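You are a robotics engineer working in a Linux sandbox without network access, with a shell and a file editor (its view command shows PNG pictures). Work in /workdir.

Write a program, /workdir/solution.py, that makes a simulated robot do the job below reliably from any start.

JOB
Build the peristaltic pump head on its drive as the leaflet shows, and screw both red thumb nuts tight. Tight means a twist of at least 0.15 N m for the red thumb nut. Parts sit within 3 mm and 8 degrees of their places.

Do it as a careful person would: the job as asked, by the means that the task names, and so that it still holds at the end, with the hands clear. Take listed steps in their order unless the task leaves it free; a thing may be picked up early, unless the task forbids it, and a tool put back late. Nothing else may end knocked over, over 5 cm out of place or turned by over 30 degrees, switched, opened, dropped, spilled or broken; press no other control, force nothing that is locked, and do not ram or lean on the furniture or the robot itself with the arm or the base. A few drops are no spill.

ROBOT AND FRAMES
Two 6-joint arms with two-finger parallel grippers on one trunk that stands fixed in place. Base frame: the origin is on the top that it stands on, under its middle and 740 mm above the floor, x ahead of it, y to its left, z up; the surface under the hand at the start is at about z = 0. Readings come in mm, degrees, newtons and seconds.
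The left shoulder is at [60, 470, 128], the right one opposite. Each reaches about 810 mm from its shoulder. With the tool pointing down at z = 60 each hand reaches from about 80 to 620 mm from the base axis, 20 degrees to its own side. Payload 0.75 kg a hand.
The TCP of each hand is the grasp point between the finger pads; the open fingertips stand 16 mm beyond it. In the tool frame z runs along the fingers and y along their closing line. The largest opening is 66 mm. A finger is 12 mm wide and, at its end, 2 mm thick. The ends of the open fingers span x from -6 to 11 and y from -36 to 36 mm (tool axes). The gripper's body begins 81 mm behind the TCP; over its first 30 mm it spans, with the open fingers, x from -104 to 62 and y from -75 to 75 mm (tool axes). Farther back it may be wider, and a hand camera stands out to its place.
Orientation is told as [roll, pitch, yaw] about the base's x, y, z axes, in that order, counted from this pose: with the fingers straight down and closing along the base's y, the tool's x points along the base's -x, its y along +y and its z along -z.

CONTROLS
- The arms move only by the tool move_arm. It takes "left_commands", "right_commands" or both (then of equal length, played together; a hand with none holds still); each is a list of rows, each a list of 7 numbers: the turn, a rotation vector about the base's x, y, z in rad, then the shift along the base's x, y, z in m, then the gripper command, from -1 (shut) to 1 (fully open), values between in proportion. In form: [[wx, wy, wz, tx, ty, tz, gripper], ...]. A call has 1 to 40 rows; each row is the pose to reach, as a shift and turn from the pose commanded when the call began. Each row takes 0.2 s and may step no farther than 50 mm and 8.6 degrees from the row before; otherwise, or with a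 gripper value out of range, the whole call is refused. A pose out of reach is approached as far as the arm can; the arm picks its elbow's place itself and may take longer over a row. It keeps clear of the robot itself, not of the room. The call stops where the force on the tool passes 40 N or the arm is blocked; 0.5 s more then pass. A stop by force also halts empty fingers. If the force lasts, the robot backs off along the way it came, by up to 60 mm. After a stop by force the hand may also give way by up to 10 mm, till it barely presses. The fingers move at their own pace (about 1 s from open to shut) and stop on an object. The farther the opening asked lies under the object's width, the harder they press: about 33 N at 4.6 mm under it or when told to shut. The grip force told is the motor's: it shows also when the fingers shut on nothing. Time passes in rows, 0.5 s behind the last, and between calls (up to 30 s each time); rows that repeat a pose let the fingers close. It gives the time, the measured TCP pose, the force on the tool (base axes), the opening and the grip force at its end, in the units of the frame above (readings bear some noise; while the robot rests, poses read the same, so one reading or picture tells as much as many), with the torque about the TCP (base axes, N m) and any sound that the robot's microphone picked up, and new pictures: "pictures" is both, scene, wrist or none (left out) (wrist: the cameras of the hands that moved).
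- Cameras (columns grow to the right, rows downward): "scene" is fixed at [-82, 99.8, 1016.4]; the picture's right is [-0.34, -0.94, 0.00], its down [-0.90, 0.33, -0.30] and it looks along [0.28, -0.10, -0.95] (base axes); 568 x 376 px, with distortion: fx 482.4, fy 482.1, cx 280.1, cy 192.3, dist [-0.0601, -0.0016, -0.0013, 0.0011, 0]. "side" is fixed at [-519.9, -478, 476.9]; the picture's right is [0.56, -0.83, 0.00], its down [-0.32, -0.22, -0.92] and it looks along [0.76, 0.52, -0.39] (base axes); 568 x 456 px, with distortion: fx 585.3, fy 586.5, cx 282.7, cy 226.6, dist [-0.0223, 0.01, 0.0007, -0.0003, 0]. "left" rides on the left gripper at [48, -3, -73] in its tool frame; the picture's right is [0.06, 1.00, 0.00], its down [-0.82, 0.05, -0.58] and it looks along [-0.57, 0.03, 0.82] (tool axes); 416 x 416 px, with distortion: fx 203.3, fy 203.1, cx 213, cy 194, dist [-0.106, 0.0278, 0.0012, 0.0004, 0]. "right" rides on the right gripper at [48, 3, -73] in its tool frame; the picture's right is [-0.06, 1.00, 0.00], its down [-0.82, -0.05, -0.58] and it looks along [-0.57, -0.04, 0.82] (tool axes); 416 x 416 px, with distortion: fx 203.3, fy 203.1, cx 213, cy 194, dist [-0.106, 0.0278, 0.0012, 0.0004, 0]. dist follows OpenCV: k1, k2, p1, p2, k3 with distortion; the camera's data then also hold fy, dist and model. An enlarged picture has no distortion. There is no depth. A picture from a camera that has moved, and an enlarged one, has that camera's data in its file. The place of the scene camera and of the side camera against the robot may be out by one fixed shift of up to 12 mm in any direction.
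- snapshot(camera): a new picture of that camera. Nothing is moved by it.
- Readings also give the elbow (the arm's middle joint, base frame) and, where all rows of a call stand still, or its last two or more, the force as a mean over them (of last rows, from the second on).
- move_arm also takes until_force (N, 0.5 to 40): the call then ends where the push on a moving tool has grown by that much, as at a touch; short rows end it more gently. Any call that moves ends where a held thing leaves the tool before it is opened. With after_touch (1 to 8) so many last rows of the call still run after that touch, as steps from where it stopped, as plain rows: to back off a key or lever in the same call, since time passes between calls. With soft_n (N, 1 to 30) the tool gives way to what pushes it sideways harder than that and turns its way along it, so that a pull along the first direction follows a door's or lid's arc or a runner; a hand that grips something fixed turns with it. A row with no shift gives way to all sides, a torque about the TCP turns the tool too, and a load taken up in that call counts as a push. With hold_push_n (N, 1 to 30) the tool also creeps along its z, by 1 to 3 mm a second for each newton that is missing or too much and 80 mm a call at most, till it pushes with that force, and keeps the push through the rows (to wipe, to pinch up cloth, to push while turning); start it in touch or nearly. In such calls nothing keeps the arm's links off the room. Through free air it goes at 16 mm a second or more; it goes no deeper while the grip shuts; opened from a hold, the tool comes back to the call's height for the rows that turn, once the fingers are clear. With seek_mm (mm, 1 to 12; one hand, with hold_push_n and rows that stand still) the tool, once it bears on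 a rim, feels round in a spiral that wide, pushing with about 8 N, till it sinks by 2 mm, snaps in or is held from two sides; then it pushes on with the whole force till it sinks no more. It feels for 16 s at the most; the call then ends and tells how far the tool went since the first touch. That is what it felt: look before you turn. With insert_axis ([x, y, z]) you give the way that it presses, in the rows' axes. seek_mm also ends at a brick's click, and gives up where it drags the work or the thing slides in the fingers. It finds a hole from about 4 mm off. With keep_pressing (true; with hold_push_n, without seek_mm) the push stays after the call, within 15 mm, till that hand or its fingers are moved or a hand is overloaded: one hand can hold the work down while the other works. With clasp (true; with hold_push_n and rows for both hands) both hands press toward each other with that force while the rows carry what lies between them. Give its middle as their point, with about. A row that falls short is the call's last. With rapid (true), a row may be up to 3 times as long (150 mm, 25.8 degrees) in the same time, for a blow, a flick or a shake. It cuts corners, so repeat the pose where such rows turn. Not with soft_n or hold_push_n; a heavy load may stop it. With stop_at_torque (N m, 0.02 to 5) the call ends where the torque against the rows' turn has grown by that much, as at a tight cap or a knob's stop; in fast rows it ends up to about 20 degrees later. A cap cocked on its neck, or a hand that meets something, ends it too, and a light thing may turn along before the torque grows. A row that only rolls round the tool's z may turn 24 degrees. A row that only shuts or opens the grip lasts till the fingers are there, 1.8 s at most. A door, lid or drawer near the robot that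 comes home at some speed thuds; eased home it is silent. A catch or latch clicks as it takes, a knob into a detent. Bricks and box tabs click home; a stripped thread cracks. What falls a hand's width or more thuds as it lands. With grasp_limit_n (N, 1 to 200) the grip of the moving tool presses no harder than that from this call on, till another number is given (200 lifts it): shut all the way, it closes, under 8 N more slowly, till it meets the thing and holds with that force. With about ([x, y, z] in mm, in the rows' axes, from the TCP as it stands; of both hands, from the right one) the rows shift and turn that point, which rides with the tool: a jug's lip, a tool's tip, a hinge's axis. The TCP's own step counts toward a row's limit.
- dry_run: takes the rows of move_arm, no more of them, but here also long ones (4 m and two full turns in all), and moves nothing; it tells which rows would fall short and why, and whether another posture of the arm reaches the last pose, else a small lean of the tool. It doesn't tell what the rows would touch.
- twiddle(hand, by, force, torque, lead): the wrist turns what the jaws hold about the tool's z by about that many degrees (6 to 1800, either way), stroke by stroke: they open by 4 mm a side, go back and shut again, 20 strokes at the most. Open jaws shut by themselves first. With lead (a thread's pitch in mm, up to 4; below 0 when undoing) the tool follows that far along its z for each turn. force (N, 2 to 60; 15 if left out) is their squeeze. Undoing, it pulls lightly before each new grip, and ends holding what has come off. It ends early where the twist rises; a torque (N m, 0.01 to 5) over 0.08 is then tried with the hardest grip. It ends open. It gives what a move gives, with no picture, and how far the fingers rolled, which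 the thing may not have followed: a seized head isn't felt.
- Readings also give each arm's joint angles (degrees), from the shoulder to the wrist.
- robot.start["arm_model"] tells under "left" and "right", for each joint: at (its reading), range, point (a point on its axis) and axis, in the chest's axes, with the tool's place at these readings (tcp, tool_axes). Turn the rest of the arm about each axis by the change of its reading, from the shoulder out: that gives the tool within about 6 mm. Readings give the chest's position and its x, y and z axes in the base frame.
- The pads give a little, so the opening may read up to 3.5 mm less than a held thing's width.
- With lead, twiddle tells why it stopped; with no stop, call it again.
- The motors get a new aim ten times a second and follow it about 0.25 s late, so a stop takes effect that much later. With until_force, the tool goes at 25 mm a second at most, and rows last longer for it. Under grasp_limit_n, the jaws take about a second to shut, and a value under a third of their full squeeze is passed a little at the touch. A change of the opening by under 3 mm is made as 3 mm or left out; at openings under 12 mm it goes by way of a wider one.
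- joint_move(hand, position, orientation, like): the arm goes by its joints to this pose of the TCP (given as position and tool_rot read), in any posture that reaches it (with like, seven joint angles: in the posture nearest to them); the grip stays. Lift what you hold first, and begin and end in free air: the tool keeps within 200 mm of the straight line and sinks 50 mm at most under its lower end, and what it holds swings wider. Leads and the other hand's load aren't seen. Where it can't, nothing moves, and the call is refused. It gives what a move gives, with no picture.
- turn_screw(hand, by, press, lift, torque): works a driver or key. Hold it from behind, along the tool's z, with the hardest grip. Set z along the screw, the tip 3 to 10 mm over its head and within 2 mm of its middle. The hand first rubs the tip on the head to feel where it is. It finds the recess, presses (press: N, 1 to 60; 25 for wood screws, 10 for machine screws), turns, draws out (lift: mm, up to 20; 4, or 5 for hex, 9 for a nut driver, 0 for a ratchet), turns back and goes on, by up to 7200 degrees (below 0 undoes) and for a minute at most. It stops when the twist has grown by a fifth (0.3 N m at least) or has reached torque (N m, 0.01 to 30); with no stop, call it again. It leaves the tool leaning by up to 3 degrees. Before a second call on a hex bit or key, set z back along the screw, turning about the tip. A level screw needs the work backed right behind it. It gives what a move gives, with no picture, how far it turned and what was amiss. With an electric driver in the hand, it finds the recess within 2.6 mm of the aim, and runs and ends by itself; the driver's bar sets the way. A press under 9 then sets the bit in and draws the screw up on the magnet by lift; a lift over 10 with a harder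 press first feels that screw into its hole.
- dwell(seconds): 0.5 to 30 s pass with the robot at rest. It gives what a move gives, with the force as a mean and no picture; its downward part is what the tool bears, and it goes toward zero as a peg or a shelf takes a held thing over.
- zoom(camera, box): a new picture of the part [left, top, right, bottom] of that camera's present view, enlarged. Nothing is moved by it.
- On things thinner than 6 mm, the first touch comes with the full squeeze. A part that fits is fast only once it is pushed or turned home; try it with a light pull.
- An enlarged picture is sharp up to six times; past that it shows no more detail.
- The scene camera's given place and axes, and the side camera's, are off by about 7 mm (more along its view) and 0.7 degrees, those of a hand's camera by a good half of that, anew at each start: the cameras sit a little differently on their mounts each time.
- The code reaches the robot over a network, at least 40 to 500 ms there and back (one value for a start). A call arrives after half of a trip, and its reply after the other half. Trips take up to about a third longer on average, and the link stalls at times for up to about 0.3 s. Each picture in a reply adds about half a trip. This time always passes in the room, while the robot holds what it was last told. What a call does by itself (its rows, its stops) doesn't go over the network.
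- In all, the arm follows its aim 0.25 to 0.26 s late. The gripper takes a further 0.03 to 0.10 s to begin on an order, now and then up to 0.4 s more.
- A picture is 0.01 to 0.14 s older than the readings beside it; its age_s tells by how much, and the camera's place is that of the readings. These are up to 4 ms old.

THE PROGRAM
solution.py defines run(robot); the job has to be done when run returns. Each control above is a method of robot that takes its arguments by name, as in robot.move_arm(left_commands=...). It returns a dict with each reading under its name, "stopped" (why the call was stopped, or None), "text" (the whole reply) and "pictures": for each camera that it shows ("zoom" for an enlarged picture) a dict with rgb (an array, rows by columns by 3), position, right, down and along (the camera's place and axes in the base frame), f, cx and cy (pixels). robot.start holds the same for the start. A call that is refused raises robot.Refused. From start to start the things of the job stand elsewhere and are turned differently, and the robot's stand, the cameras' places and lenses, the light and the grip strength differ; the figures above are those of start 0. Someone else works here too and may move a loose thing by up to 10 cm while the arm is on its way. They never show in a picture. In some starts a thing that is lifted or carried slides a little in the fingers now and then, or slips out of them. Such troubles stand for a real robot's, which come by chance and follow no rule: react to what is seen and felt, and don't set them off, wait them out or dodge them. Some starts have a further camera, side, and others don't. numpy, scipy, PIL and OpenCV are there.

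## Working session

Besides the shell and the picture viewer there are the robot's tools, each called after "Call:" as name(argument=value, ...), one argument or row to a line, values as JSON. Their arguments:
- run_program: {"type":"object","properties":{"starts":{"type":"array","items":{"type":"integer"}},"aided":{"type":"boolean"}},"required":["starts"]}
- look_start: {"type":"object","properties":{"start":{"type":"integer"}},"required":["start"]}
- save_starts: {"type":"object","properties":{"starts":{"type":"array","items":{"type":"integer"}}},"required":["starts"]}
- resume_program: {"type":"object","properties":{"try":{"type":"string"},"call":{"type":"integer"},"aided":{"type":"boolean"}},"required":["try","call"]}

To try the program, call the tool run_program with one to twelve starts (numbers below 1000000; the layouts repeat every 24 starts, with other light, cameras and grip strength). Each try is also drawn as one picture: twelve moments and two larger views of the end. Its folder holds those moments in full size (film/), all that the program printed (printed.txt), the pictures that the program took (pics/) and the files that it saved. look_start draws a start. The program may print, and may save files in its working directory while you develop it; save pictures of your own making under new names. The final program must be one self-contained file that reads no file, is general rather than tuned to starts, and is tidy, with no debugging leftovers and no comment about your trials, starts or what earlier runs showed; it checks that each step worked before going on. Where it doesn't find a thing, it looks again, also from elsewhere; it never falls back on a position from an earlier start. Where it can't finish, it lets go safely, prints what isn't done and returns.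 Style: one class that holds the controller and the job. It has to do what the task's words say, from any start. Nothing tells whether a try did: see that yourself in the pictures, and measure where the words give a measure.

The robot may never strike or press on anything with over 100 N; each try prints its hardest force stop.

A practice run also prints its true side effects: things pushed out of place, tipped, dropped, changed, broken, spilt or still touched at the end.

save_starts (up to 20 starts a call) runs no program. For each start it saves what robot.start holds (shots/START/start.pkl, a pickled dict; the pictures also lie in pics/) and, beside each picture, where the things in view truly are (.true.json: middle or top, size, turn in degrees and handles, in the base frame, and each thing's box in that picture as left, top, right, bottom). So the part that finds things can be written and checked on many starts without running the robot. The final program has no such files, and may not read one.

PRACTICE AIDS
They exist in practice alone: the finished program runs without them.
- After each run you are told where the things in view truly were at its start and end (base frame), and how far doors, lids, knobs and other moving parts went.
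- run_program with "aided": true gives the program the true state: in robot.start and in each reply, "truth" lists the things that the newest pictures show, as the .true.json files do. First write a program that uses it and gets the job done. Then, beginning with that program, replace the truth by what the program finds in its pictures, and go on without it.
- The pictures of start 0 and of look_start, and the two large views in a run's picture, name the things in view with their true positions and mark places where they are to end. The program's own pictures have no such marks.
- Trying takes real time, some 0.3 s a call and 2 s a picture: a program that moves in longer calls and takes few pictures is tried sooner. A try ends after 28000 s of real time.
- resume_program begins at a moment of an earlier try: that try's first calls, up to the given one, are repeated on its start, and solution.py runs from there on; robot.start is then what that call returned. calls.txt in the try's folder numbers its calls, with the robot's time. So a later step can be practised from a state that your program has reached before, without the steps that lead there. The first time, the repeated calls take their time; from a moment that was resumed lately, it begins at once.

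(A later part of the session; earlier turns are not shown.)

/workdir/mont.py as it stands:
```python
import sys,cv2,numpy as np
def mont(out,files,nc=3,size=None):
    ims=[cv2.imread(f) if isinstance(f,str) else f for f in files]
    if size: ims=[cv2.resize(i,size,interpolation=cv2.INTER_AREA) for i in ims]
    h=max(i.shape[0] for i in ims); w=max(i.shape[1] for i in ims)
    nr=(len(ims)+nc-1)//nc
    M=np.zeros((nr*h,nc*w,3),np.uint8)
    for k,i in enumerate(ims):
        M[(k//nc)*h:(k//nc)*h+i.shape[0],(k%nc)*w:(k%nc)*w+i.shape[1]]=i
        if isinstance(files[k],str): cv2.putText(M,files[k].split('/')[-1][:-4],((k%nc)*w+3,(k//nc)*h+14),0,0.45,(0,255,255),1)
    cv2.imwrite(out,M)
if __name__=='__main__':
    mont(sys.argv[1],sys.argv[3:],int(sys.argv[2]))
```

```bash
cd /workdir && cat src/0_head.py src/a_vision.py
```

```text
"""Builds the peristaltic pump head on its drive and tightens both thumb nuts."""

from functools import lru_cache
from types import SimpleNamespace

import cv2
import numpy as np
from scipy.ndimage import gaussian_filter1d
from scipy.optimize import least_squares
from scipy.spatial.transform import Rotation

UP = np.array([0.0, 0.0, 1.0])


# ---------------------------------------------------------------- frames and cameras

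def frame(rot=None, pos=(0.0, 0.0, 0.0)):
    """A 4 x 4 pose from a rotation matrix and a position."""
    pose = np.eye(4)
    if rot is not None:
        pose[:3, :3] = rot
    pose[:3, 3] = pos
    return pose


def turn(vector):
    return cv2.Rodrigues(np.array(vector, float))[0]


def turn_of(rot):
    return Rotation.from_matrix(rot).as_rotvec()


def about_z(degrees):
    return turn([0.0, 0.0, np.radians(degrees)])


def inverse(pose):
    return frame(pose[:3, :3].T, -pose[:3, :3].T @ pose[:3, 3])


def carry(pose, points):
    return np.asarray(points, float) @ pose[:3, :3].T + pose[:3, 3]


def yaw_of(pose):
    return np.degrees(np.arctan2(pose[1, 0] - pose[0, 1], pose[0, 0] + pose[1, 1]))


def tilt_of(pose):
    return np.degrees(np.arccos(np.clip(pose[2, 2], -1.0, 1.0)))


def wrap(angle, period=360.0):
    return (angle + period / 2) % period - period / 2


def unit(vector):
    vector = np.asarray(vector, float)
    return vector / (np.linalg.norm(vector, axis=-1, keepdims=True) + 1e-12)


def cross(a, b):
    return np.array([a[1] * b[2] - a[2] * b[1], a[2] * b[0] - a[0] * b[2], a[0] * b[1] - a[1] * b[0]])


def swing_between(start, end):
    """The shortest turn from one direction to another."""
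    axis = cross(start, end)
    return unit(axis) * np.arctan2(np.linalg.norm(axis), np.dot(start, end))


def gap(start, end):
    """The shift and the turn from one pose to another."""
    return np.concatenate([end[:3, 3] - start[:3, 3], turn_of(end[:3, :3] @ start[:3, :3].T)])


def view_of(picture):
    """A picture with its lens data and its camera's pose (columns: right, down, along)."""
    axes = np.column_stack([picture["right"], picture["down"], picture["along"]])
    left, _, right = np.linalg.svd(axes)
    dist = picture.get("dist")
    return SimpleNamespace(
        rgb=np.asarray(picture["rgb"], np.float32), pose=frame(left @ right, picture["position"]),
        focal=np.array([picture["f"], picture.get("fy") or picture["f"]], float),
        centre=np.array([picture["cx"], picture["cy"]], float),
        dist=np.zeros(5) if dist is None else np.asarray(dist, float), screens=[], masks=None)


def project(view, points):
    """Pixels of points; those behind or far beside the camera land far outside the picture."""
    local = (np.asarray(points, float) - view.pose[:3, 3]) @ view.pose[:3, :3]
    depth = np.maximum(local[..., 2], 1e-3)
    x, y = np.clip(local[..., 0] / depth, -3, 3), np.clip(local[..., 1] / depth, -3, 3)
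    k1, k2, p1, p2, k3 = view.dist
    r2 = np.minimum(x * x + y * y, 2.5)
    radial = 1 + r2 * (k1 + r2 * (k2 + r2 * k3))
    bent = np.stack([x * radial + 2 * p1 * x * y + p2 * (r2 + 2 * x * x),
                     y * radial + p1 * (r2 + 2 * y * y) + 2 * p2 * x * y], axis=-1)
    return bent * view.focal + view.centre


def rays(view, pixels):
    """Unit directions of the sight lines through pixels."""
    matrix = np.array([[view.focal[0], 0, view.centre[0]], [0, view.focal[1], view.centre[1]], [0, 0, 1]])
    flat = cv2.undistortPoints(np.asarray(pixels, float).reshape(-1, 1, 2), matrix, view.dist).reshape(-1, 2)
    return unit(np.column_stack([flat, np.ones(len(flat))]) @ view.pose[:3, :3].T)


def on_level(view, pixels, height):
    """Where the sight lines through pixels meet a level plane."""
    ways = rays(view, pixels)
    return view.pose[:3, 3] + ways * ((height - view.pose[2, 3]) / np.minimum(ways[:, 2], -1e-3))[:, None]


def in_picture(view, pixels, margin=0.0):
    rows, columns = view.rgb.shape[:2]
    return ((pixels[..., 0] > margin) & (pixels[..., 0] < columns - 1 - margin)
            & (pixels[..., 1] > margin) & (pixels[..., 1] < rows - 1 - margin))


def sampled(image, pixels, border=cv2.BORDER_CONSTANT):
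    """An image's values at a table of pixels."""
    return cv2.remap(image, pixels.astype(np.float32), None, cv2.INTER_LINEAR, borderMode=border)


# ---------------------------------------------------------------- shapes
# A shape is a set of edge samples, each with the normals of the two faces that meet there,
# plus the round walls whose outline depends on the viewpoint, and solids that hide things.
# An edge's tint is the colour direction in which the part stands out from its surroundings.
# Wide searches use a rough shape without the fine detail, where there is one.

ANY, BLUE, RED, BRASS, DARK, LIGHT, GREY = range(7)
TINTS = np.array([[0, 0, 0], [0, -1, 1], [1, -1, 0], [1, 0, -1], [-0.3, -0.5, -0.2], [1, 0, 0], [2, -2, 0]], float)


def new_shape():
    return SimpleNamespace(edges=[], walls=[], solids=[], hollows=[], rough=None)


def solid(kind, z0, z1, bottom, top=None):
    """A box (x0, x1, y0, y1), a cone (x, y, radius) or a half ring (inner, outer), which may taper."""
    return kind, z0, z1, np.array(bottom, float), None if top is None else np.subtract(top, bottom)


def add_edge(shape, points, along, normal_a, normal_b, tint, crease):
    count = len(points)
    columns = [np.broadcast_to(np.asarray(v, float), (count, 3)) for v in (points, along, normal_a, normal_b)]
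    shape.edges.append(np.column_stack(columns + [np.full(count, tint), np.full(count, float(crease))]))


def add_ring(shape, centre, before, corner, after, tint, crease=False, span=(0.0, 360.0)):
    """The circular edge at one corner (r, z) of a turned profile that has its material on the left."""
    count = int((24 if corner[0] < 6 else 56 if corner[0] < 15 else 112) * (span[1] - span[0]) / 360)
    angle = np.radians(span[0] + (np.arange(count) + 0.5) * (span[1] - span[0]) / count)
    out = np.column_stack([np.cos(angle), np.sin(angle), np.zeros(count)])
    normals = []
    for start, end in ((before, corner), (corner, after)):
        step = unit(np.subtract(end, start))
        normals.append(out * step[1] - UP * step[0])
    add_edge(shape, out * corner[0] + [centre[0], centre[1], corner[1]], np.cross(UP, out), *normals, tint, crease)


def add_line(shape, start, end, normal_a, normal_b, tint, crease=False, pitch=2.0):
    start, end = np.asarray(start, float), np.asarray(end, float)
    count = int(max(4, round(np.linalg.norm(end - start) / pitch)))
    share = ((np.arange(count) + 0.5) / count)[:, None]
    add_edge(shape, start + share * (end - start), unit(end - start), normal_a, normal_b, tint, crease)


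def add_turned(shape, centre, profile, tint, creases=(), bare=()):
    """An upright turned solid; its profile (r, z) runs from the bottom outward, up and back inward."""
    for i in range(1, len(profile) - 1):
        if i not in bare:
            add_ring(shape, centre, *profile[i - 1:i + 2], tint, i in creases)
    for (r0, z0), (r1, z1) in zip(profile, profile[1:]):
        if z1 > z0:
            shape.solids.append(solid("cone", z0, z1, (*centre, r0), None if r0 == r1 else (*centre, r1)))
            if r0 == r1 and z1 - z0 > 3:
                shape.walls.append((centre[0], centre[1], r0, z0, z1, tint))


def add_pin(shape, centre, radius, foot, top, chamfer):
    profile = [(0, foot), (radius, foot), (radius, top - chamfer), (radius - chamfer, top), (0, top)]
    add_turned(shape, centre, profile, ANY, creases=(2, 3), bare=(1,))


def add_bore(shape, centre, radius, sink, top, tint=ANY):
    """The mouth of a countersunk hole."""
    profile = [(radius + 2 * sink, top), (radius + sink, top), (radius, top - sink), (radius, top - 2 * sink)]
    add_ring(shape, centre, *profile[1:], tint, True)
    shape.hollows.append(solid("cone", top - sink, top + 1e-3, (*centre, radius), (*centre, radius + sink)))


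def distance(solids, points):
    """About how far points lie outside the solids; negative inside."""
    x, y, z = points[..., 0], points[..., 1], points[..., 2]
    least = np.full(x.shape, np.inf)
    for kind, z0, z1, size, taper in solids:
        if taper is not None:
            share = np.clip((z - z0) / (z1 - z0), 0, 1)
            size = [start + share * change if change else start for start, change in zip(size, taper)]
        if kind == "box":
            aside = np.maximum(np.maximum(size[0] - x, x - size[1]), np.maximum(size[2] - y, y - size[3]))
        elif kind == "cone":
            aside = np.hypot(x - size[0], y - size[1]) - size[2]
        else:
            radius = np.hypot(x, y)
            aside = np.maximum(np.maximum(size[0] - radius, radius - size[1]), -y)
        least = np.minimum(least, np.maximum(aside, np.maximum(z0 - z, z - z1)))
    return least


def skin(solids, pitch):
    """Points on the solids' sides, about pitch apart."""
    def spaced(start, end, length):
        return np.linspace(start, end, int(np.ceil(length / pitch)) + 1)

    points = []
    for kind, z0, z1, bottom, taper in solids:
        for z in spaced(z0, z1, z1 - z0):
            size = bottom if taper is None else bottom + taper * (z - z0) / (z1 - z0)
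            if kind == "box":
                xs, ys = spaced(*size[:2], size[1] - size[0]), spaced(*size[2:], size[3] - size[2])
                points += [(x, y, z) for x in xs for y in ys if z in (z0, z1) or x in size[:2] or y in size[2:]]
            elif kind == "cone":
                points += [(size[0] + size[2] * np.cos(a), size[1] + size[2] * np.sin(a), z)
                           for a in spaced(0, 2 * np.pi, 2 * np.pi * size[2] + pitch)[1:]]
            else:
                points += [(r * np.cos(a), r * np.sin(a), z) for r in size for a in spaced(0, np.pi, np.pi * r)]
    return np.array(points)


def finished(shape, pitch=6.0):
    """The shape with its skin and the ball that holds it."""
    shape.skin = skin(shape.solids, pitch)
    shape.middle = (shape.skin.min(0) + shape.skin.max(0)) / 2
    shape.radius = np.linalg.norm(shape.skin - shape.middle, axis=1).max()
    return shape


def body(*solids, pitch=20.0):
    shape = new_shape()
    shape.solids += solids
    return finished(shape, pitch)


def outline(shape, eye):
    """Edge samples for an eye in the shape's frame: place, direction, outward normal, tint, and which count."""
    table = np.vstack(shape.edges)
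    points, along, normal_a, normal_b = (table[:, i:i + 3] for i in (0, 3, 6, 9))
    sight = unit(eye - points)
    front_a, front_b = (normal_a * sight).sum(1), (normal_b * sight).sum(1)
    contour = front_a * front_b < 0
    counts = contour | ((table[:, 13] > 0) & (front_a > 0) & (front_b > 0))
    parts = [(points, along, normal_a + normal_b, np.where(contour, table[:, 12], ANY), counts)]
    for x, y, radius, z0, z1, tint in shape.walls:
        toward = eye[:2] - (x, y)
        spread = np.arccos(min(1.0, radius / (np.linalg.norm(toward) + 1e-9)))
        for angle in np.arctan2(toward[1], toward[0]) + np.array([spread, -spread]):
            out = np.array([np.cos(angle), np.sin(angle), 0.0])
            heights = np.linspace(z0, z1, 12)[1:-1]
            each = np.ones((10, 1))
            parts.append((out * radius + [x, y, 0] + heights[:, None] * UP, each * UP, each * out,
                          np.full(10, tint), np.full(10, spread > 0.5)))
    points, along, out, tint, counts = (np.concatenate(column) for column in zip(*parts))
    return points, along, out, tint.astype(int), counts


SIGHT_STEPS = np.concatenate([np.arange(0.7, 8, 1.2), np.arange(9, 30, 2.0), np.arange(30, 90, 4.0)])


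def self_hidden(shape, points, eye):
    if not shape.solids:
        return np.zeros(len(points), bool)
    path = points[:, None] + unit(eye - points)[:, None] * SIGHT_STEPS[SIGHT_STEPS < 2 * shape.radius, None]
    return ((distance(shape.solids, path) < -0.03) & (distance(shape.hollows, path) > 0.03)).any(1)


def screened(points, eye, screens):
    """Which points are hidden from an eye by screens, (shape, pose, margin) each."""
    blocked = np.zeros(len(points), bool)
    ways, lengths = unit(eye - points), np.linalg.norm(eye - points, axis=1)
    for shape, pose, margin in screens:
        toward, radius = carry(pose, shape.middle) - points, shape.radius + margin
        along = (toward * ways).sum(1)
        near = ~blocked & (along > -radius) & (np.linalg.norm(toward - along[:, None] * ways, axis=1) < radius)
        if near.any():
            steps = np.clip(along[near, None] + np.arange(-radius, radius, 2.0), 0, lengths[near, None])
            path = points[near, None] + ways[near, None] * steps[..., None]
            blocked[near] = (distance(shape.solids, carry(inverse(pose), path)) < margin).any(1)
    return blocked


# ---------------------------------------------------------------- fitting shapes to pictures

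def find_edges(view, pixels, normals, tints, reach):
    """Distance along each normal to the likeliest edge within reach, and that edge's strength."""
    steps = np.arange(-reach - 3, reach + 4, dtype=float)
    sideways = np.column_stack([-normals[:, 1], normals[:, 0]])
    lines = pixels[:, None] + steps[:, None] * normals[:, None]
    profile = sum(sampled(view.rgb, lines + shift * sideways[:, None], cv2.BORDER_REPLICATE)
                  for shift in (-1.2, 0.0, 1.2)) / 3
    slopes = []
    for values in (np.log(profile + 14.0), profile):
        rise = -gaussian_filter1d(values, 0.9, axis=1, order=1, mode="nearest")
        tinted = np.einsum("nmc,nc->nm", rise, TINTS[tints])
        slopes.append(np.where((tints == ANY)[:, None], np.sqrt((rise ** 2).mean(2)), np.maximum(tinted, 0)))
    relative, plain = slopes
    peak = np.zeros(relative.shape, bool)
    peak[:, 3:-3] = (relative[:, 3:-3] >= relative[:, 2:-4]) & (relative[:, 3:-3] > relative[:, 4:-2])
    best = np.argmax(peak * np.sqrt(relative) * np.exp(-0.5 * (steps / (reach + 0.5)) ** 2), axis=1)
    each = np.arange(len(best))
    window = np.clip(best[:, None] + np.arange(-2, 3), 0, len(steps) - 1)
    mass = plain[each[:, None], window]
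    mass = np.maximum(mass - 0.4 * mass.max(1, keepdims=True), 0) + 1e-9
    return (mass * steps[window]).sum(1) / mass.sum(1), relative[each, best] * peak[each, best]


def match_edges(shape, pose, view, reach, screens=()):
    """Pair the shape's visible edge samples with edges in a picture, within reach (mm)."""
    eye = carry(inverse(pose), view.pose[:3, 3])
    points, along, out, tints, counts = outline(shape, eye)
    index = np.flatnonzero(counts & in_picture(view, project(view, carry(pose, points)), 5))
    index = index[~screened(carry(pose, points[index]), view.pose[:3, 3], [*screens, *view.screens])]
    index = index[~self_hidden(shape, points[index], eye)]
    if len(index) < 3:
        return None
    points, along, out, tints = points[index], along[index], out[index], tints[index]
    pixels = project(view, carry(pose, points))
    tangent = unit(project(view, carry(pose, points + 0.1 * along)) - pixels)
    normals = np.column_stack([tangent[:, 1], -tangent[:, 0]])
    normals *= np.where(((project(view, carry(pose, points + 0.1 * out)) - pixels) * normals).sum(1) < 0, -1, 1)[:, None]
    scale = view.focal[0] / np.median(np.linalg.norm(points - eye, axis=1))
    reach = int(np.clip(round(reach * scale), 2, 60))
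    offsets, strength = find_edges(view, pixels, normals, tints, reach)
    return SimpleNamespace(view=view, points=points, normals=normals, reach=reach, slack=max(1.0, 0.3 * scale),
                           spots=pixels + offsets[:, None] * normals, weight=np.clip((strength - 0.008) / 0.03, 0, 1))


def misses(match, pose):
    return ((project(match.view, carry(pose, match.points)) - match.spots) * match.normals).sum(1)


def nudged(pose, step):
    return frame(turn(step[3:]) @ pose[:3, :3], pose[:3, 3] + step[:3])


def fit_shape(shape, guess, view, reaches, spread, screens=()):
    """Fit a shape's pose to a picture, narrowing the search through reaches (mm).

    spread tells how well the guess is known: mm along, then degrees about, the three axes.
    The result's share is the part of the visible outline that lies on an edge in the picture.
    """
    pose = guess.copy()
    prior = 1 / np.concatenate([spread[:3], np.radians(spread[3:])])
    probes = np.diag([0.01] * 3 + [1e-4] * 3)
    for reach in reaches:
        match = match_edges(shape.rough if shape.rough and reach > 2.5 else shape, pose, view, reach, screens)
        if match is None:
            return SimpleNamespace(pose=guess, share=0.0, count=0, error=np.array(spread, float), match=None)
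        miss = misses(match, pose)
        slope = np.column_stack([(misses(match, nudged(pose, probe)) - miss) / probe.sum() for probe in probes])
        for narrowing in (0.6, 0.4, 0.25, 0.2):
            width = max(0.6, narrowing * match.reach)
            weight = match.weight / (1 + (miss / (1.5 * width)) ** 2) ** 2 / (2.5 * width) ** 2
            firmness = np.diag(prior ** 2) + slope.T @ (slope * weight[:, None])
            pose = nudged(pose, np.linalg.solve(firmness, -prior ** 2 * gap(guess, pose) - slope.T @ (weight * miss)))
            miss = misses(match, pose)
    good = (np.abs(miss) < match.slack) & (match.weight > 0.25)
    error = np.sqrt(np.diag(np.linalg.inv(firmness))) * np.array([1, 1, 1] + [180 / np.pi] * 3)
    return SimpleNamespace(pose=pose, share=good.mean(), count=int(good.sum()), error=error, match=match)
```

```bash
cd /workdir && cat src/b_parts.py src/d_finding.py lib.py fr.py; tail -30 runs/008_start1/trace.txt | cut -c1-220
```

```text
# ---------------------------------------------------------------- the parts (mm)

DECK = 66.0                      # height of the drive's top
COLLAR, SHAFT_TOP, STUD_TOP = DECK + 3.2, DECK + 49.7, DECK + 36.2
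STUD, DOWELS = (0.0, 64.0), ((42.0, -26.0), (-42.0, -26.0))
PINS = ((21.0, 0.0), (0.0, 21.0), (-21.0, 0.0), (0.0, -21.0))
ROTOR_DISC, ROTOR_HUB, ROTOR_PIN = 6.0, 25.7, 32.0


def disc_shape(radius, height, chamfer, tint):
    shape = new_shape()
    profile = [(0, 0), (radius - chamfer, 0), (radius, chamfer), (radius, height - chamfer),
               (radius - chamfer, height), (0, height)]
    add_turned(shape, (0, 0), profile, tint, creases=(3,))
    return finished(shape)


def rotor_shape():
    shape = disc_shape(29.0, ROTOR_DISC, 0.5, BLUE)
    shape.rough = disc_shape(29.0, ROTOR_DISC, 0.5, BLUE)
    add_turned(shape, (0, 0), [(0, ROTOR_DISC), (10.5, ROTOR_DISC), (10.5, ROTOR_HUB), (0, ROTOR_HUB)],
               ANY, creases=(2,), bare=(1,))
    shape.walls.pop()
    for quarter, pin in enumerate(PINS):
        add_pin(shape, pin, 2.5, ROTOR_DISC, ROTOR_PIN, 1.0)
        side = about_z(90 * quarter)
        add_line(shape, side @ [5.3, -4.5, ROTOR_HUB], side @ [5.3, 4.5, ROTOR_HUB], UP, -side[:, 0], ANY, True, 1.0)
    return finished(shape)


def plate_shape():
    shape = disc_shape(29.0, 8.0, 0.47, BLUE)
    shape.rough = disc_shape(29.0, 8.0, 0.47, BLUE)
    for pin in PINS:
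        add_bore(shape, pin, 2.92, 0.95, 8.0)
    add_bore(shape, (0, 0), 3.42, 0.95, 8.0)
    return finished(shape)


def roller_shape():
    shape = disc_shape(8.0, 19.0, 0.6, LIGHT)
    add_bore(shape, (0, 0), 2.73, 1.03, 19.0)
    return finished(shape)


def nut_shape():
    shape = new_shape()
    add_turned(shape, (0, 0), [(0, 0), (7.0, 0), (7.0, 4.5), (10.0, 4.5), (10.0, 14.0), (0, 14.0)], RED, bare=(2,))
    add_bore(shape, (0, 0), 3.35, 0.4, 14.0)
    return finished(shape)


def cassette_shape():
    shape = new_shape()
    outer, inner, height, foot = 49.0, 35.0, 26.0, -35.9
    for level, face, profile in ((height, UP, [(outer, 0), (outer, height), (0, height)]),
                                 (0.0, -UP, [(0, 0), (outer, 0), (outer, height)])):
        on_top = level > 0
        add_line(shape, (-9, 76, level), (9, 76, level), face, (0, 1, 0), DARK, on_top)
        for side, span in ((1, (0, 74)), (-1, (106, 180))):
            add_ring(shape, (0, 0), *profile, DARK, on_top, span)
            add_line(shape, (side * outer, foot, level), (side * outer, 0, level), face, (side, 0, 0), DARK, on_top)
            add_line(shape, (side * 12, 49, level), (side * 12, 72, level), face, (side, 0, 0), DARK, on_top)
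            add_line(shape, (side * 48, foot, level), (side * 37, foot, level), face, (0, -1, 0), DARK, on_top)
    add_ring(shape, (0, 0), (outer, height), (inner, height), (inner, 0), ANY, True, (0, 180))
    for side, dowel in zip((1, -1), DOWELS):
        add_line(shape, (side * inner, -30, height), (side * inner, 0, height), UP, (-side, 0, 0), ANY, True)
        add_line(shape, (side * outer, foot, 1), (side * outer, foot, 25), (0, -1, 0), (side, 0, 0), DARK)
        add_bore(shape, dowel, 2.91, 1.0, height)
        shape.solids += [solid("box", 0, height, (*sorted((side * inner, side * outer)), foot, 0)),
                         solid("box", 12, 23, (*sorted((side * 28.5, side * inner)), foot - 14, 0))]
    add_bore(shape, STUD, 3.35, 1.0, height)
    shape.solids += [solid("arc", 0, height, (inner, outer)), solid("arc", 12, 20, (28.5, inner)),
                     solid("box", 0, height, (-12, 12, 40, 76))]
    return finished(shape)


def housing_shape(profile):
    """The drive's box and collar; the profile (half width, z) runs from the bottom outward, up and back inward."""
    shape = new_shape()
    for quarter in range(4):
        out, along = about_z(90 * quarter).T[:2]
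        for before, corner, after in zip(profile, profile[1:], profile[2:]):
            middle = out * (corner[0] + 6 * (quarter % 2)) + (0, 14, corner[1])
            normals = [out * step[1] - UP * step[0] for step in unit(np.diff([before, corner, after], axis=0))]
            on_deck = corner[1] == DECK
            add_line(shape, middle - 62 * along, middle + 62 * along, *normals, ANY if on_deck else GREY, on_deck, 3.0)
    add_turned(shape, (0, 0), [(0, DECK), (10.7, DECK), (10.7, COLLAR - 0.3), (10.4, COLLAR), (0, COLLAR)], BRASS)
    return shape


def drive_shape():
    """The drive, with its origin on the table under the shaft and its y toward the stud."""
    shape = housing_shape([(0, 5), (68, 5), (70, 9), (70, 59.5), (69.2, 61.6), (66.1, 64), (66.1, DECK), (0, DECK)])
    shape.rough = finished(housing_shape([(0, 5), (69.5, 5), (69, 63), (0, 63)]))
    square, taper = DECK + 23.3, DECK + 26.2
    for quarter in range(4):
        side = about_z(90 * quarter)
        slope = side @ unit([2.9, 0, 1.8])
        add_line(shape, side @ [4.95, 4.95, COLLAR + 1], side @ [4.95, 4.95, square - 1], side[:, 0], side[:, 1], ANY, True)
        add_line(shape, side @ [4.95, -4, square], side @ [4.95, 4, square], side[:, 0], slope, ANY, True)
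        add_line(shape, side @ [4.95, -4, COLLAR], side @ [4.95, 4, COLLAR], side[:, 0], UP, ANY, True)
    shape.solids += [solid("box", 9, 59.5, (-70, 70, -62, 90)), solid("box", 5, DECK, (-66, 66, -58, 86)),
                     solid("box", COLLAR, square, (-4.95, 4.95, -4.95, 4.95)),
                     solid("box", square, taper, (-3.2, 3.2, -3.2, 3.2))]
    add_pin(shape, (0, 0), 2.93, taper, SHAFT_TOP, 1.0)
    add_pin(shape, STUD, 2.93, DECK, STUD_TOP, 1.0)
    for dowel in DOWELS:
        add_pin(shape, dowel, 2.35, DECK, DECK + 14, 0.8)
    return finished(shape)


def mast_shape():
    """The robot's own trunk."""
    shape = new_shape()
    add_turned(shape, (0, 0), [(0, 0), (48, 0), (48, 45), (0, 45)], GREY)
    shape.solids += [solid("cone", 45, 105, (0, 0, 46), (0, 0, 36)), solid("cone", 105, 500, (0, 0, 23), (-150, 0, 23))]
    return finished(shape, 20.0)


SHAPES = {
    "rotor": rotor_shape(), "plate": plate_shape(), "roller": roller_shape(), "nut": nut_shape(),
    "cassette": cassette_shape(), "drive": drive_shape(), "mast": mast_shape(),
    "leaflet": body(solid("box", 0, 265, (-210, 210, -96, 96), (-210, 210, 48, 96))),
    "arm foot": body(solid("cone", 0, 22, (0, 0, 110)), solid("cone", 22, 85, (0, 0, 72)),
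                     solid("cone", 85, 175, (0, 0, 50))),
}


def new_thing(kind, pose, doubt=0.0, loose=False):
    """Something in the room; doubt tells by how much (mm) it may be out of that pose."""
    return SimpleNamespace(kind=kind, shape=SHAPES[kind], pose=pose, doubt=doubt, loose=loose)


def middle_of(thing):
    return carry(thing.pose, thing.shape.middle)


# ---------------------------------------------------------------- finding things

CELL = 4.0
GROUND = np.stack(np.meshgrid(np.arange(-440, 680, CELL), np.arange(-640, 640, CELL), indexing="ij"), axis=-1)
COLOUR = {"rotor": "blue", "plate": "blue", "roller": "light", "nut": "red"}
# The patch that a thing of each colour makes: its height, and its least and greatest size (square mm).
PATCHES = {"blue": (14, 900, 4500), "light": (10, 130, 600), "red": (8, 90, 650), "brass": (COLLAR, 50, 900)}
# How a part may lie if it isn't upright: its tilt, and the step in which the tilt's direction is tried (degrees).
LIES = {"rotor": ((25, 60), (105, 45), (180, 360)), "plate": ((20, 60),), "roller": ((90, 30),),
        "nut": ((90, 30), (180, 360))}
SURE, LIKELY = 0.72, 0.5          # shares of an outline that must show in the pictures


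def chroma(view):
    """Red against green, blue against green, and brightness, as logarithms."""
    red, green, blue = cv2.split(np.log(cv2.GaussianBlur(view.rgb, (0, 0), 0.8) + 6))
    return np.dstack([red - green, blue - green, green])


def table_colour(view):
    values = chroma(view).reshape(-1, 3)
    values = values[(values[:, 2] > 4.2) & (np.abs(values[:, 1]) < 0.25)]
    return np.median(values[values[:, 0] < np.percentile(values[:, 0], 10) + 0.08], axis=0)


def colours(view):
    """Masks of the colours that tell the things from the table and from each other."""
    if view.masks is None:
        red, blue, light = cv2.split(chroma(view) - view.arm.table.astype(np.float32))
        table = (red < 0.11) & (np.abs(blue) < 0.13) & (light > -1.0)
        if table.mean() > 0.03:
            light -= np.median(light[table])
        view.masks = {"table": table & (light > -0.7), "blue": (blue - 0.5 * red > 0.38) & (light > -1.3),
                      "red": (red > 0.55) & (blue > -0.35), "brass": (blue < -0.36) & (red > 0.25),
                      "light": (red >= 0.11) & (red < 0.45) & (np.abs(blue) < 0.25) & (light > -0.45),
                      "dark": (light < -0.65) & (blue < 0.3) & (red < 0.55)}
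    return view.masks


def blobs(view, colour):
    """The middles of those patches of a colour that have the size of a thing, the most steeply seen first."""
    level, least, most = PATCHES[colour]
    mask = cv2.morphologyEx(colours(view)[colour].astype(np.uint8), cv2.MORPH_CLOSE, np.ones((3, 3)))
    _, _, stats, centres = cv2.connectedComponentsWithStats(mask)
    found = []
    for area, centre in zip(stats[1:, cv2.CC_STAT_AREA], centres[1:]):
        way, right, down = rays(view, centre + [(0, 0), (1, 0), (0, 1)])
        size = area * np.linalg.norm(cross(right - way, down - way)) * ((view.pose[2, 3] - level) / way[2]) ** 2
        if area >= 12 and way[2] < -0.6 and least < size < most:
            found.append((way[2], tuple(centre)))
    return [centre for _, centre in sorted(found)]


def chart(views, colour, level, screens):
    """A map of a level plane: 1 where the views show this colour, -1 where another, 0 where none sees it."""
    points = np.dstack([GROUND, np.full(GROUND.shape[:2], level)])
    votes, weights = 0.0, 1e-3
    for view in views:
        clear = np.ones(view.rgb.shape[:2], np.float32)
        for shape, pose, _ in [*screens, *view.screens]:
            corners = carry(pose, shape.skin)
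            corners = corners[(corners - view.pose[:3, 3]) @ view.pose[:3, 2] > 5]
            if len(corners):
                cv2.fillConvexPoly(clear, cv2.convexHull(project(view, corners).astype(np.int32)), 0)
        pixels = project(view, points)
        weight = sampled(clear, pixels) * np.maximum(unit(view.pose[:3, 3] - points)[..., 2] - 0.45, 0) ** 2
        votes = votes + weight * sampled(2 * colours(view)[colour].astype(np.float32) - 1, pixels)
        weights = weights + weight
    return (votes / weights).astype(np.float32)


def best_match(ground, stencil, radius):
    """The pose at which a map agrees best with a stencil (weights as a function of x and y), and how well."""
    steps = np.arange(-(radius // CELL), radius // CELL + 1) * CELL
    cells = np.stack(np.meshgrid(steps, steps, [0.0], indexing="ij"), axis=-1)[:, :, 0]
    best = (-1.0, None)
    for yaw in range(0, 360, 3):
        weights = stencil(cells @ about_z(yaw)).astype(np.float32)
        scores = cv2.filter2D(ground, -1, weights / np.abs(weights).sum(), borderType=cv2.BORDER_CONSTANT)
        cell = np.unravel_index(scores.argmax(), scores.shape)
        if scores[cell] > best[0]:
            best = (float(scores[cell]), frame(about_z(yaw), (*GROUND[cell], 0.0)))
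    return best


def leaflet_stencil(points):
    """Bare table before the leaflet's front edge and beside its corners, and none behind the edge."""
    aside, behind = np.abs(points[..., 0]) - 210, points[..., 1] + 96
    return ((aside < 0) * ((-24 < behind) & (behind < 0)) - 1.0 * ((aside < 0) & (0 < behind) & (behind < 24))
            + 4.0 * ((4 < aside) & (aside < 40) & (-8 < behind) & (behind < 20)))


def cassette_stencil(points):
    outside = distance(SHAPES["cassette"].solids, points + [0, 0, 25])
    return 1.5 * (outside < -0.5) - 1.0 * ((9 < outside) & (outside < 16))


def merit(fit):
    """By how many the edge samples that show outnumber those that don't."""
    return fit.count * (2 - 1 / fit.share) if fit.count else -np.inf


def filled(view, kind, pose):
    """The share of a thing's silhouette that has its colour."""
    shape, inside = SHAPES[kind].rough or SHAPES[kind], np.zeros(view.rgb.shape[:2], np.uint8)
    cv2.fillConvexPoly(inside, cv2.convexHull(np.round(project(view, carry(pose, shape.skin))).astype(np.int32)), 1)
    return colours(view)[COLOUR[kind]][inside > 0].sum() / max(inside.sum(), 1)


def best_fit(kind, guesses, view, reach, spread, screens=()):
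    """The best of the fits from several guesses; a disc's pins or holes are tried all round."""
    shape, distinct = SHAPES[kind], []
    fits = [fit_shape(shape, guess, view, (reach, (reach + 2.6) / 2, 2.6), spread, screens) for guess in guesses]
    for fit in sorted(fits, key=merit, reverse=True):
        if len(distinct) < 3 and all(np.linalg.norm(gap(fit.pose, other.pose)[3:]) > 0.15 for other in distinct):
            distinct.append(fit)
    if kind in ("rotor", "plate"):
        spun = [fit_shape(shape, fit.pose @ frame(about_z(yaw)), view, (1.6,), spread, screens)
                for fit in distinct for yaw in range(-45, 45, 6)]
        distinct = sorted(spun, key=merit)[-3:]
    return max((fit_shape(shape, fit.pose, view, (2.0, 1.0, 0.6), spread, screens) for fit in distinct), key=merit)


def fit_drive(view, pixel):
    x, y, _ = on_level(view, [pixel], COLLAR)[0]
    guesses = [frame(about_z(yaw), (x, y, 0.0)) for yaw in range(0, 360, 15)]
    return best_fit("drive", guesses, view, 12.0, (5, 5, 12, 4, 4, 10))


def recognise(view, colour, pixel, screens):
    """The part that a picture shows at a pixel, upright or however else it lies; None if there is none."""
    def resting(kind, rot):
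        shape = SHAPES[kind]
        height = ((shape.middle - shape.skin) @ rot[2]).max() + (12 if kind == "plate" else 0)
        return frame(rot, on_level(view, [pixel], height)[0] - rot @ shape.middle)

    best, kinds = None, [kind for kind in LIES if COLOUR[kind] == colour]
    for askew in (False, True):
        for kind in kinds:
            rots = [turn(np.radians(tilt) * about_z(heading)[0]) for tilt, step in LIES[kind]
                    for heading in range(0, 360, step)] if askew else [np.eye(3)]
            guesses = [pose for pose in (resting(kind, rot) for rot in rots) if filled(view, kind, pose) > 0.45]
            if guesses:
                spread = (6, 6, 10 if kind == "plate" else 4, *((10, 10) if askew else (1.5, 1.5)), 10)
                fit = best_fit(kind, guesses, view, SHAPES[kind].radius / 5 + 2, spread, screens)
                fit.kind, fit.merit = kind, merit(fit) * (0.8 if askew else 1.0)
                if fit.share > LIKELY and filled(view, kind, fit.pose) > 0.6 and (not best or fit.merit > best.merit):
                    best = fit
        if best and best.share > SURE:
            break
    return best


import glob,pickle,time,sys
for _f in sorted(glob.glob('/workdir/src/*.py')): exec(compile(open(_f).read(),_f,'exec'))
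from mont import mont
np.set_printoptions(precision=2,suppress=True,linewidth=200)
def draw(view,fit,k=2,base=None):
    im=cv2.resize(view.rgb[...,::-1].astype(np.uint8),None,fx=k,fy=k,interpolation=cv2.INTER_CUBIC) if base is None else base
    for m in [fit.match] if fit.match else []:
        if m.view is not view: continue
        u=project(view,carry(fit.pose,m.points)); ms=misses(m,fit.pose)
        for p,e,w in zip(u,ms,m.weight):
            c=(0,255,0) if abs(e)<m.slack and w>0.25 else (0,0,255)
            cv2.circle(im,(int(round((p[0]+.5)*k*4-2)),int(round((p[1]+.5)*k*4-2))),4,c,-1,cv2.LINE_AA,2)
    return im
from lib import *
def series(run,hand):
    L=pickle.load(open(f'runs/{run}/log.pkl','rb')); st=L[0]['r']; a=new_arm(hand,st); cmd=a.read.copy(); qc=a.joints.copy(); out=[]
    for e in L[1:]:
        if e['call']!='move_arm' or 'r' not in e: continue
        r=e['r']; q0=a.joints.copy(); take_readings(a,r); rows=e['k'].get(hand+'_commands'); QC=[qc]
        if rows:
            for w in rows:
                c=frame(turn(w[:3])@cmd[:3,:3],cmd[:3,3]+1000*np.array(w[3:6])); QC.append(solve(a,c,QC[-1]))
            cmd=c; qc=QC[-1]
        J=forward(a,a.joints)[1]; tau=J[:3].T@a.force/1000+J[3:].T@np.array(r[hand+'_moment'])
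        out.append(SimpleNamespace(n=e.get('n'),t=r['t'],q=a.joints.copy(),dq=a.joints-q0,qc=qc.copy(),QC=np.array(QC),tau=tau,rows=rows,stopped=r['stopped'],k=e['k'],read=a.read,cmd=cmd,text=r['text']))
    return a,out
if __name__=='__main__':
    a,S=series(sys.argv[1],sys.argv[2])
    for s in S[:70]:
        if s.rows: print(f'{s.n:3d} {len(s.rows):2d} dq',np.array2string(np.degrees(s.dq),formatter={'float':'{:6.2f}'.format}),'e',np.array2string(np.degrees(s.qc-s.q),formatter={'float':'{:5.2f}'.format}),'tau',np.array2string(s.tau,formatter={'float':'{:5.2f}'.format}),'STOP' if s.stopped else '')
    print([s.text for s in S if s.stopped][0])
         ~~~^^^
  File "solution.py", line 1411, in dev
    def dev(B): B.build()
                ~~~~~~~^^
  File "solution.py", line 1368, in g
    try: r = f(self, *a, **k)
             ~^^^^^^^^^^^^^^^
  File "solution.py", line 1324, in build
    self.fit_part("roller", self.rotor, pins)
    ~~~~~~~~~~~~~^^^^^^^^^^^^^^^^^^^^^^^^^^^^
  File "solution.py", line 1368, in g
    try: r = f(self, *a, **k)
             ~^^^^^^^^^^^^^^^
  File "solution.py", line 1308, in fit_part
    if self.take(way.arm, part, way.grip):
       ~~~~~~~~~^^^^^^^^^^^^^^^^^^^^^^^^^
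  File "solution.py", line 1368, in g
    try: r = f(self, *a, **k)
             ~^^^^^^^^^^^^^^^
  File "solution.py", line 1243, in take
    self.travel(arm, backed_off(expected, STANDOFF), grip.opening)
    ~~~~~~~~~~~^^^^^^^^^^^^^^^^^^^^^^^^^^^^^^^^^^^^^^^^^^^^^^^^^^^
  File "solution.py", line 1368, in g
    try: r = f(self, *a, **k)
             ~^^^^^^^^^^^^^^^
  File "solution.py", line 1076, in travel
    raise RuntimeError("no free way for the %s hand" % arm.name)
RuntimeError: no free way for the right hand

114 cpu 35
```

```bash
cd /workdir && sed -n 60,175p runs/008_start1/trace.txt | cut -c1-200
```

```text
 23   >map_table [4]
 23    fit mast 1.00/58 at [ 0.3 -3.3 -0. ] yaw -0.0 tilt 0.0 d [ 0.3 -3.3 -0.   0.  -0.  -0. ] err [0.68 1.   0.5  0.1  0.1  0.1 ] 0.0s
 23    fit mast 0.82/67 at [ 0.5 -3.5  0.1] yaw -0.0 tilt 0.0 d [ 0.2 -0.2  0.1  0.  -0.  -0. ] err [0.61 0.47 0.5  0.1  0.1  0.1 ] 0.0s
 23    fit mast 0.90/78 at [-2.2  2.3  0. ] yaw -0.0 tilt 0.0 d [-2.7  5.8 -0.  -0.  -0.  -0. ] err [0.69 0.9  0.5  0.1  0.1  0.1 ] 0.0s
 23    fit mast 0.95/73 at [-0.5 -0.   0.1] yaw -0.0 tilt 0.0 d [ 1.8 -2.3  0.1 -0.  -0.  -0. ] err [0.61 0.54 0.5  0.1  0.1  0.1 ] 0.0s
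 23    >take_stock [4]
 23     fit rotor* 0.87/468 at [ 214.1 -366.1   -3.2] yaw -33.4 tilt 0.7 d [  4.3  -0.1  -3.2   0.2  -0.7 -33.4] err [0.48 0.26 1.67 0.56 0.64 0.59] 0.3s
 23     fit plate* 0.83/247 at [ 214.2 -366.1   -5. ] yaw -33.5 tilt 1.1 d [  4.5  -0.1 -17.    0.3  -1.  -33.5] err [0.58 0.29 2.17 1.39 1.37 1.14] 0.2s
 23     fit rotor* 0.65/348 at [ 201.  -267.8   14.7] yaw -0.2 tilt 4.6 d [-0.7  0.5 14.7  2.9 -3.5 -0.2] err [0.48 0.41 1.85 0.77 0.79 0.83] 0.4s
 23     fit plate* 1.00/297 at [ 200.7 -267.9   14.7] yaw 0.2 tilt 1.6 d [-0.9  0.3  2.7  1.2 -1.1  0.2] err [0.57 0.48 2.23 1.36 1.37 1.01] 0.2s
 23     fit nut* 1.00/100 at [178.8 175.2  -4.3] yaw 0.0 tilt 0.8 d [-0.3 -0.2 -4.3  0.8  0.   0. ] err [ 0.4   0.72  3.66  1.46  1.44 10.  ] 0.1s
 23     fit nut* 1.00/100 at [ 22.7 207.9  -3.4] yaw 0.0 tilt 0.1 d [-1.5 -1.6 -3.4 -0.1 -0.   0. ] err [ 1.18  1.38  3.69  1.48  1.48 10.  ] 0.0s
 23     fit nut* 0.91/100 at [ 20.3 216.    9.2] yaw -4.9 tilt 98.7 d [-4.6 -1.5 -0.8  1.7 31.7 27. ] err [1.28 1.4  3.72 6.2  9.21 4.91] 0.3s
 23     fit roller* 0.93/114 at [  87.5 -323.5   -3. ] yaw 0.0 tilt 1.8 d [-0.3  0.1 -3.   0.8  1.6  0. ] err [0.53 0.43 3.74 1.28 1.29 9.94] 0.0s
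 23     fit roller* 0.79/89 at [ 115.2 -175.4   -2.4] yaw -0.0 tilt 0.4 d [ 0.4  0.7 -2.4 -0.2  0.4 -0. ] err [ 0.72  0.77  3.74  1.42  1.4  10.  ] 0.1s
 23     fit roller* 0.80/101 at [91.4 40.5 -0.3] yaw -0.0 tilt 0.5 d [ 1.4  1.1 -0.3 -0.2  0.4 -0. ] err [ 1.07  1.01  3.74  1.45  1.45 10.  ] 0.1s
 23     fit roller* 0.85/108 at [ 284.2 -145.7   -4.3] yaw 0.0 tilt 0.9 d [ 0.7  0.2 -4.3  0.2 -0.9  0. ] err [1.3  0.57 3.67 1.4  1.4  9.99] 0.0s
 23     fit roller* 0.32/31 at [ -77.1 -386.    -0.8] yaw -0.0 tilt 0.7 d [ 2.9  3.8 -0.8  0.7  0.1 -0. ] err [ 2.3   0.66  3.74  1.4   1.49 10.  ] 0.0s
 23     fit roller* 0.82/55 at [ -75.2 -397.5    7.6] yaw 2.1 tilt 82.1 d [   5.9  -16.9   -0.  -154.4  -41.5  -38.3] err [2.32 0.83 3.73 7.07 8.99 4.66] 0.3s
 23  >fit_part rotor drive[251.1 -18.5   0. ] [[0 0 69.2]]
 23   >take R rotor[ 214.1 -366.1   -3.2] grip(21.0, 0)/45
 23    >travel R [ 215.2 -365.7   70.8] 33.0
 23     >park L
 23      >travel L [200. 360. 300.] 66.0
 24       mv 16 went [-45.6 361.9 111.4] off [ 1.8 -4.   2.3  1.  -0.1 -0.6] F [ 2.4 -2.   2.5] w 66.0  
 25     mv 9 went [  13.6   -9.2 -226.7] off [-1.2 -1.6  3.8  0.3 -0.9  0. ] F [-0.7  1.   3.1] w 33.0  
 25    >examine R rotor[ 214.1 -366.1   -3.2]
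 26     fit rotor* 0.87/455 at [ 211.5 -366.    -0.1] yaw -34.3 tilt 0.1 d [-2.5  0.1  3.1  0.1 -0.1 -0.9] err [0.07 0.05 0.14 0.12 0.13 0.12] 0.6s
 26    <examine True
 26    >settle R [ 213.4 -365.7   50.9] 1.0
 27     mv 3 went [  0.6   1.3 -23.4] off [ 1.1 -0.3  0.4 -0.5 -0.1 -0.3] F [ 0.5 -0.9  4.7] w 33.0  
 28     mv 1 went [-2.7 -0.2 -2.4] off [-1.6 -0.5 -2.  -0.1  0.4  0.2] F [1.3 2.6 0.9] w 33.0  
 29     mv 1 went [ 0.3 -0.6 -0. ] off [-1.3 -1.1 -2.  -0.1  0.4  0.1] F [-0.1  0.3 -0.9] w 33.0  
 30     mv 1 went [0.1 0.4 0.3] off [-1.2 -0.7 -1.7 -0.3  0.2 -0. ] F [-0.7 -1.4 -2.5] w 33.0  
 31     mv 1 went [0.8 0.3 0.6] off [-0.4 -0.4 -1.1 -0.1  0.3 -0. ] F [-0.2  1.5 -3.3] w 33.0  
 31    <settle True
 32    mv 4 went [  4.6   2.9 -12.4] off [ 4.2  2.5  6.6  0.7 -0.9 -0. ] F [-0.5  1.   3.9] w 33.0 {'until_force': 20} 
 32    >settle R [ 213.5 -365.7   28.9] 1.0
 33     mv 1 went [ 0.5  0.2 -0.8] off [ 4.7  2.7  7.8  0.8 -1.5 -0.4] F [-1.1  0.1  5.1] w 33.0  stopped in row 2 (right hand): the force on the tool passed its limit at 45 N (the readings are from a
 34     mv 1 went [-2.9 -0.8 -2.3] off [ 1.8  1.9  5.5  0.5 -0.3  0.1] F [0.  0.6 2.7] w 33.0  
 35     mv 1 went [-2.4 -1.8 -5.3] off [-0.6  0.1  0.2  0.1  0.1  0.2] F [0.8 1.3 2.6] w 33.0  
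 35    <settle True
 36    mv 1 went [ 0.8 -0.6 -0.5] off [ 0.8 -0.6 -0.5 -0.3 -0.3 -0.2] F [-0.1  0.  10.1] w 19.8  
 37    mv 4 went [-4.8 -2.8 23.4] off [-4.6 -3.2 -6.9 -0.9  1.3 -0. ] F [ 0.9  0.4 -5.4] w 19.8  
 37   <take True
 37   >mount R . drive[251.1 -18.5   0. ]
 37    >travel R [251.8 -16.5 158.4]
 38     mv 16 went [ 47.3 355.2 108. ] off [ 4.4  2.8  1.6  1.1  0.4 -0.2] F [0.9 1.  2.1] w 19.8  
 38    >check_load R
 39     fit rotor 0.94/322 at [ 1.6 -0.1 28.5] yaw -105.3 tilt 179.7 d [-0.6 -0.1 -0.2  0.3  0.1 -2.7] err [0.05 0.04 0.09 0.11 0.1  0.13] 0.1s
 39    >check_base R drive[251.1 -18.5   0. ]
 40     fit drive 0.95/269 at [251.7 -19.   -0.2] yaw 25.8 tilt 0.3 d [ 0.6 -0.5 -0.2  0.1 -0.3 -0. ] err [0.16 0.19 0.16 0.18 0.16 0.07] 0.1s
 40    <check_base [251.7 -19.   -0.2]
 40    >settle R [251.8 -17.8 147.1] 0.5 [ 1.6 -0.1 28.5]
 41     mv 2 went [ -3.9  -4.  -17.8] off [ 0.5  0.1 -4.8 -0.6  0.4  0.3] F [1.8 4.7 2.5] w 19.8  
 42     mv 1 went [-1.1  0.1 -1.7] off [-0.6  0.2 -6.5 -0.7  0.2 -0.1] F [1.7 4.6 0.2] w 19.8  
 43     mv 1 went [-0.1 -0.1  0.2] off [-0.7  0.1 -6.3 -0.7  0.2  0.2] F [ 1.8  3.5 -1.8] w 19.8  
 44     mv 1 went [-0.3 -0.1  3.6] off [-1.   0.  -2.7 -0.3  0.1  0.2] F [ 0.9  3.5 -3.5] w 19.8  
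 45     mv 1 went [ 0.6 -0.4  2.6] off [-0.4 -0.4 -0.1 -0.1  0.   0.1] F [ 0.7  4.  -3.2] w 19.8  
 46     mv 1 went [0.5 0.7 1.6] off [ 0.1  0.3  1.5  0.2 -0.1  0. ] F [-0.3 -1.  -3.8] w 19.8  
 47     mv 1 went [ 0.6 -0.1  0.4] off [ 0.7  0.2  1.9  0.2 -0.1 -0.1] F [ 1.7  5.3 -0.3] w 19.8  
 47    <settle False
 47    >lower R [251.8 -17.8 123.6]
 48     mv 9 went [ -0.1  -0.8 -21. ] off [ 0.7 -0.6  4.4  0.6 -0.3 -0.1] F [2.3 7.8 1.2] w 19.8 {'until_force': 15} 
 49     mv 2 went [-0.5 -0.1 -1. ] off [ 0.2 -0.7  3.4  0.7 -0.2 -0.1] F [2.5 4.7 1.9] w 19.8 {'until_force': 15} 
 50     mv 2 went [-0.7 -1.5  0.3] off [-0.5 -2.2  3.7  0.3 -0.  -0.1] F [-0.6 -3.5 -2.2] w 19.8 {'until_force': 15} 
 50    <lower 3.7
 50    >settle R [251.8 -17.8 123.6] 0.7 [ 1.6 -0.1 28.5]
 51     mv 1 went [ 0.3  1.2 -0.2] off [-0.2 -1.   3.5  0.2  0.  -0.1] F [-2.8 -7.6 -1.8] w 19.8  
 52     mv 1 went [ 0.3  0.4 -2.8] off [ 0.1 -0.6  0.7  0.   0.1  0.1] F [-2.9 -7.9 -1.9] w 19.8  
 52    <settle True
 52    >lower R [251.8 -17.8  96.6]
 53     mv 10 went [-0.   2.  -5.5] off [ 0.1  1.5 22.2  0.2 -0.1  0.2] F [-2.5 -5.4 -2.6] w 19.8 {'until_force': 15} stopped in row 6 (right hand): the force on the tool changed by as much as was ask
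 54     mv 8 went [-0.3 -0.7  1.9] off [-0.2  0.8 24.1  0.2 -0.1  0.2] F [-2.7 -8.2 -2.5] w 19.8 {'until_force': 15} stopped in row 6 (right hand): the force on the tool changed by as much as was aske
 54    <lower 24.1
 54   <mount [[251.4 -19.1  69. ] 23.1]
 54   >let_go R
 55    mv 1 went [-0.1 -0.6  0.1] off [-0.1 -0.6  0.1 -0.2  0.1  0. ] F [-0.3  1.1  0.6] w 30.7  
 56    mv 5 went [ 0.4  1.1 40.9] off [ 0.4  1.1 -4.1 -0.5  0.2  0.1] F [-1.9 -4.7 -3.2] w 30.7  
 57   fit rotor 0.86/436 at [250.7 -19.2  69. ] yaw 25.8 tilt 0.1 d [-0.7 -0.1  0.  -0.   0.2 -0. ] err [0.05 0.06 0.15 0.11 0.11 0.1 ] 0.2s
 57  <fit_part rotor[250.7 -19.2  69. ]
 57  >fit_part roller rotor[250.7 -19.2  69. ] [4]
 57   >take R roller[  87.5 -323.5   -3. ] grip(16.0, 0)/120
 57    >travel R [  88.1 -322.2   63. ] 28.0
 58     mv 18 went [-162.5 -303.3  -87.4] off [ 1.3  2.3 11.2  0.5  0.7 -0.5] F [ 2.   5.5 -0.5] w 27.7  
 58    >examine R roller[  87.5 -323.5   -3. ]
 59     fit roller* 1.00/125 at [  87.8 -324.1   -0.2] yaw 0.0 tilt 0.3 d [ 0.3 -0.6  2.7  0.2 -0.2  0. ] err [0.1  0.14 0.43 0.3  0.28 7.99] 0.1s
 59    <examine True
 59    >settle R [  86.4 -322.    42.8] 1.0
 60     mv 4 went [ -3.4  -2.4 -27.8] off [-0.4 -0.2  3.7  0.9  0.3  0.3] F [ 0.6 -0.4  4.4] w 27.7  
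 61     mv 1 went [-0.  -0.1 -0.1] off [-0.4 -0.3  3.6  0.9  0.3  0.4] F [ 1.2 -0.2  2.1] w 27.7  
 62     mv 1 went [ 0.3 -0.3 -0.6] off [-0.1 -0.6  3.   0.8  0.1  0.3] F [1.6 0.2 2.7] w 27.7  
 63     mv 1 went [-0.2 -0.3 -0.5] off [-0.3 -0.9  2.5  0.6  0.   0.4] F [ 0.7 -1.1  2.7] w 27.7  
 64     mv 1 went [-0.2 -0.6 -3.4] off [-0.5 -1.5 -0.9 -0.4  0.1 -0.1] F [ 1.6 -1.5  2.8] w 27.7  
 65     mv 1 went [ 0.1  0.1 -0.1] off [-0.4 -1.4 -1.  -0.4  0.1  0. ] F [-0.9 -0.1  0.1] w 27.7  
 66     mv 1 went [0.3 1.  0.1] off [-0.1 -0.4 -0.9 -0.1 -0.1  0. ] F [-0.2 -0.4 -2.5] w 27.7  
 66    <settle False
 67    mv 4 went [  0.7   4.2 -15.2] off [ 0.5  3.8  3.9  0.8 -0.2  0. ] F [0.4 0.1 3.9] w 27.7 {'until_force': 20} 
 67    >settle R [  86.5 -322.    20.8] 1.0
 68     mv 1 went [-0.6 -2.6 -3.9] off [-0.1  1.2  2.   0.6 -0.2  0. ] F [0.7 0.5 2.5] w 27.7  
 69     mv 1 went [ 0.1 -0.8 -1.3] off [-0.   0.4  0.7  0.3  0.   0.1] F [-1.7 -0.6  2. ] w 27.7  
 69    <settle True
 70    mv 1 went [ 0.1 -0.1 -0. ] off [ 0.1 -0.1 -0.  -0.   0.  -0. ] F [-1.1 -1.   4.5] w 14.9  
 71    mv 3 went [-0.4 -3.8 24.2] off [-0.3 -3.6 -5.1 -1.2  0.2 -0.3] F [ 1.1  0.4 -5.2] w 14.9  
 71   <take True
 71   >mount R . rotor[250.7 -19.2  69. ]
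 71    >travel R [272.   -8.9 136.8]
 73     mv 32 went [185.1 320.9  93. ] off [-0.6  4.3  1.8 -0.9 -1.2 -0. ] F [0.5 1.5 2.4] w 14.9  
 73    >check_load R
 74     fit roller 0.98/81 at [ 3.8  0.  21.2] yaw 162.9 tilt 179.8 d [ 1.   0.  -0.5  0.2 -0.1 -0. ] err [0.22 0.13 0.4  0.45 0.42 3.  ] 0.0s
 74    >check_base R rotor[250.7 -19.2  69. ]
 75     fit rotor 0.87/374 at [250.6 -19.3  69.3] yaw 25.7 tilt 0.1 d [-0.1 -0.1  0.3 -0.1  0.1 -0. ] err [0.04 0.04 0.11 0.1  0.1  0.08] 0.2s
 75    <check_base [250.6 -19.3  69.3]
 75    >settle R [272.9  -8.6 125.5] 0.5 [ 3.8  0.  21.2]
 76     mv 2 went [  1.1  -4.  -19.8] off [-0.5  0.  -6.7 -0.8  0.3 -0.1] F [2.  4.8 1.7] w 14.9  
 77     mv 1 went [ 0.9 -0.2 -0.6] off [ 0.4 -0.2 -7.3 -0.8  0.3 -0.1] F [3.1 7.1 1. ] w 14.9  
```

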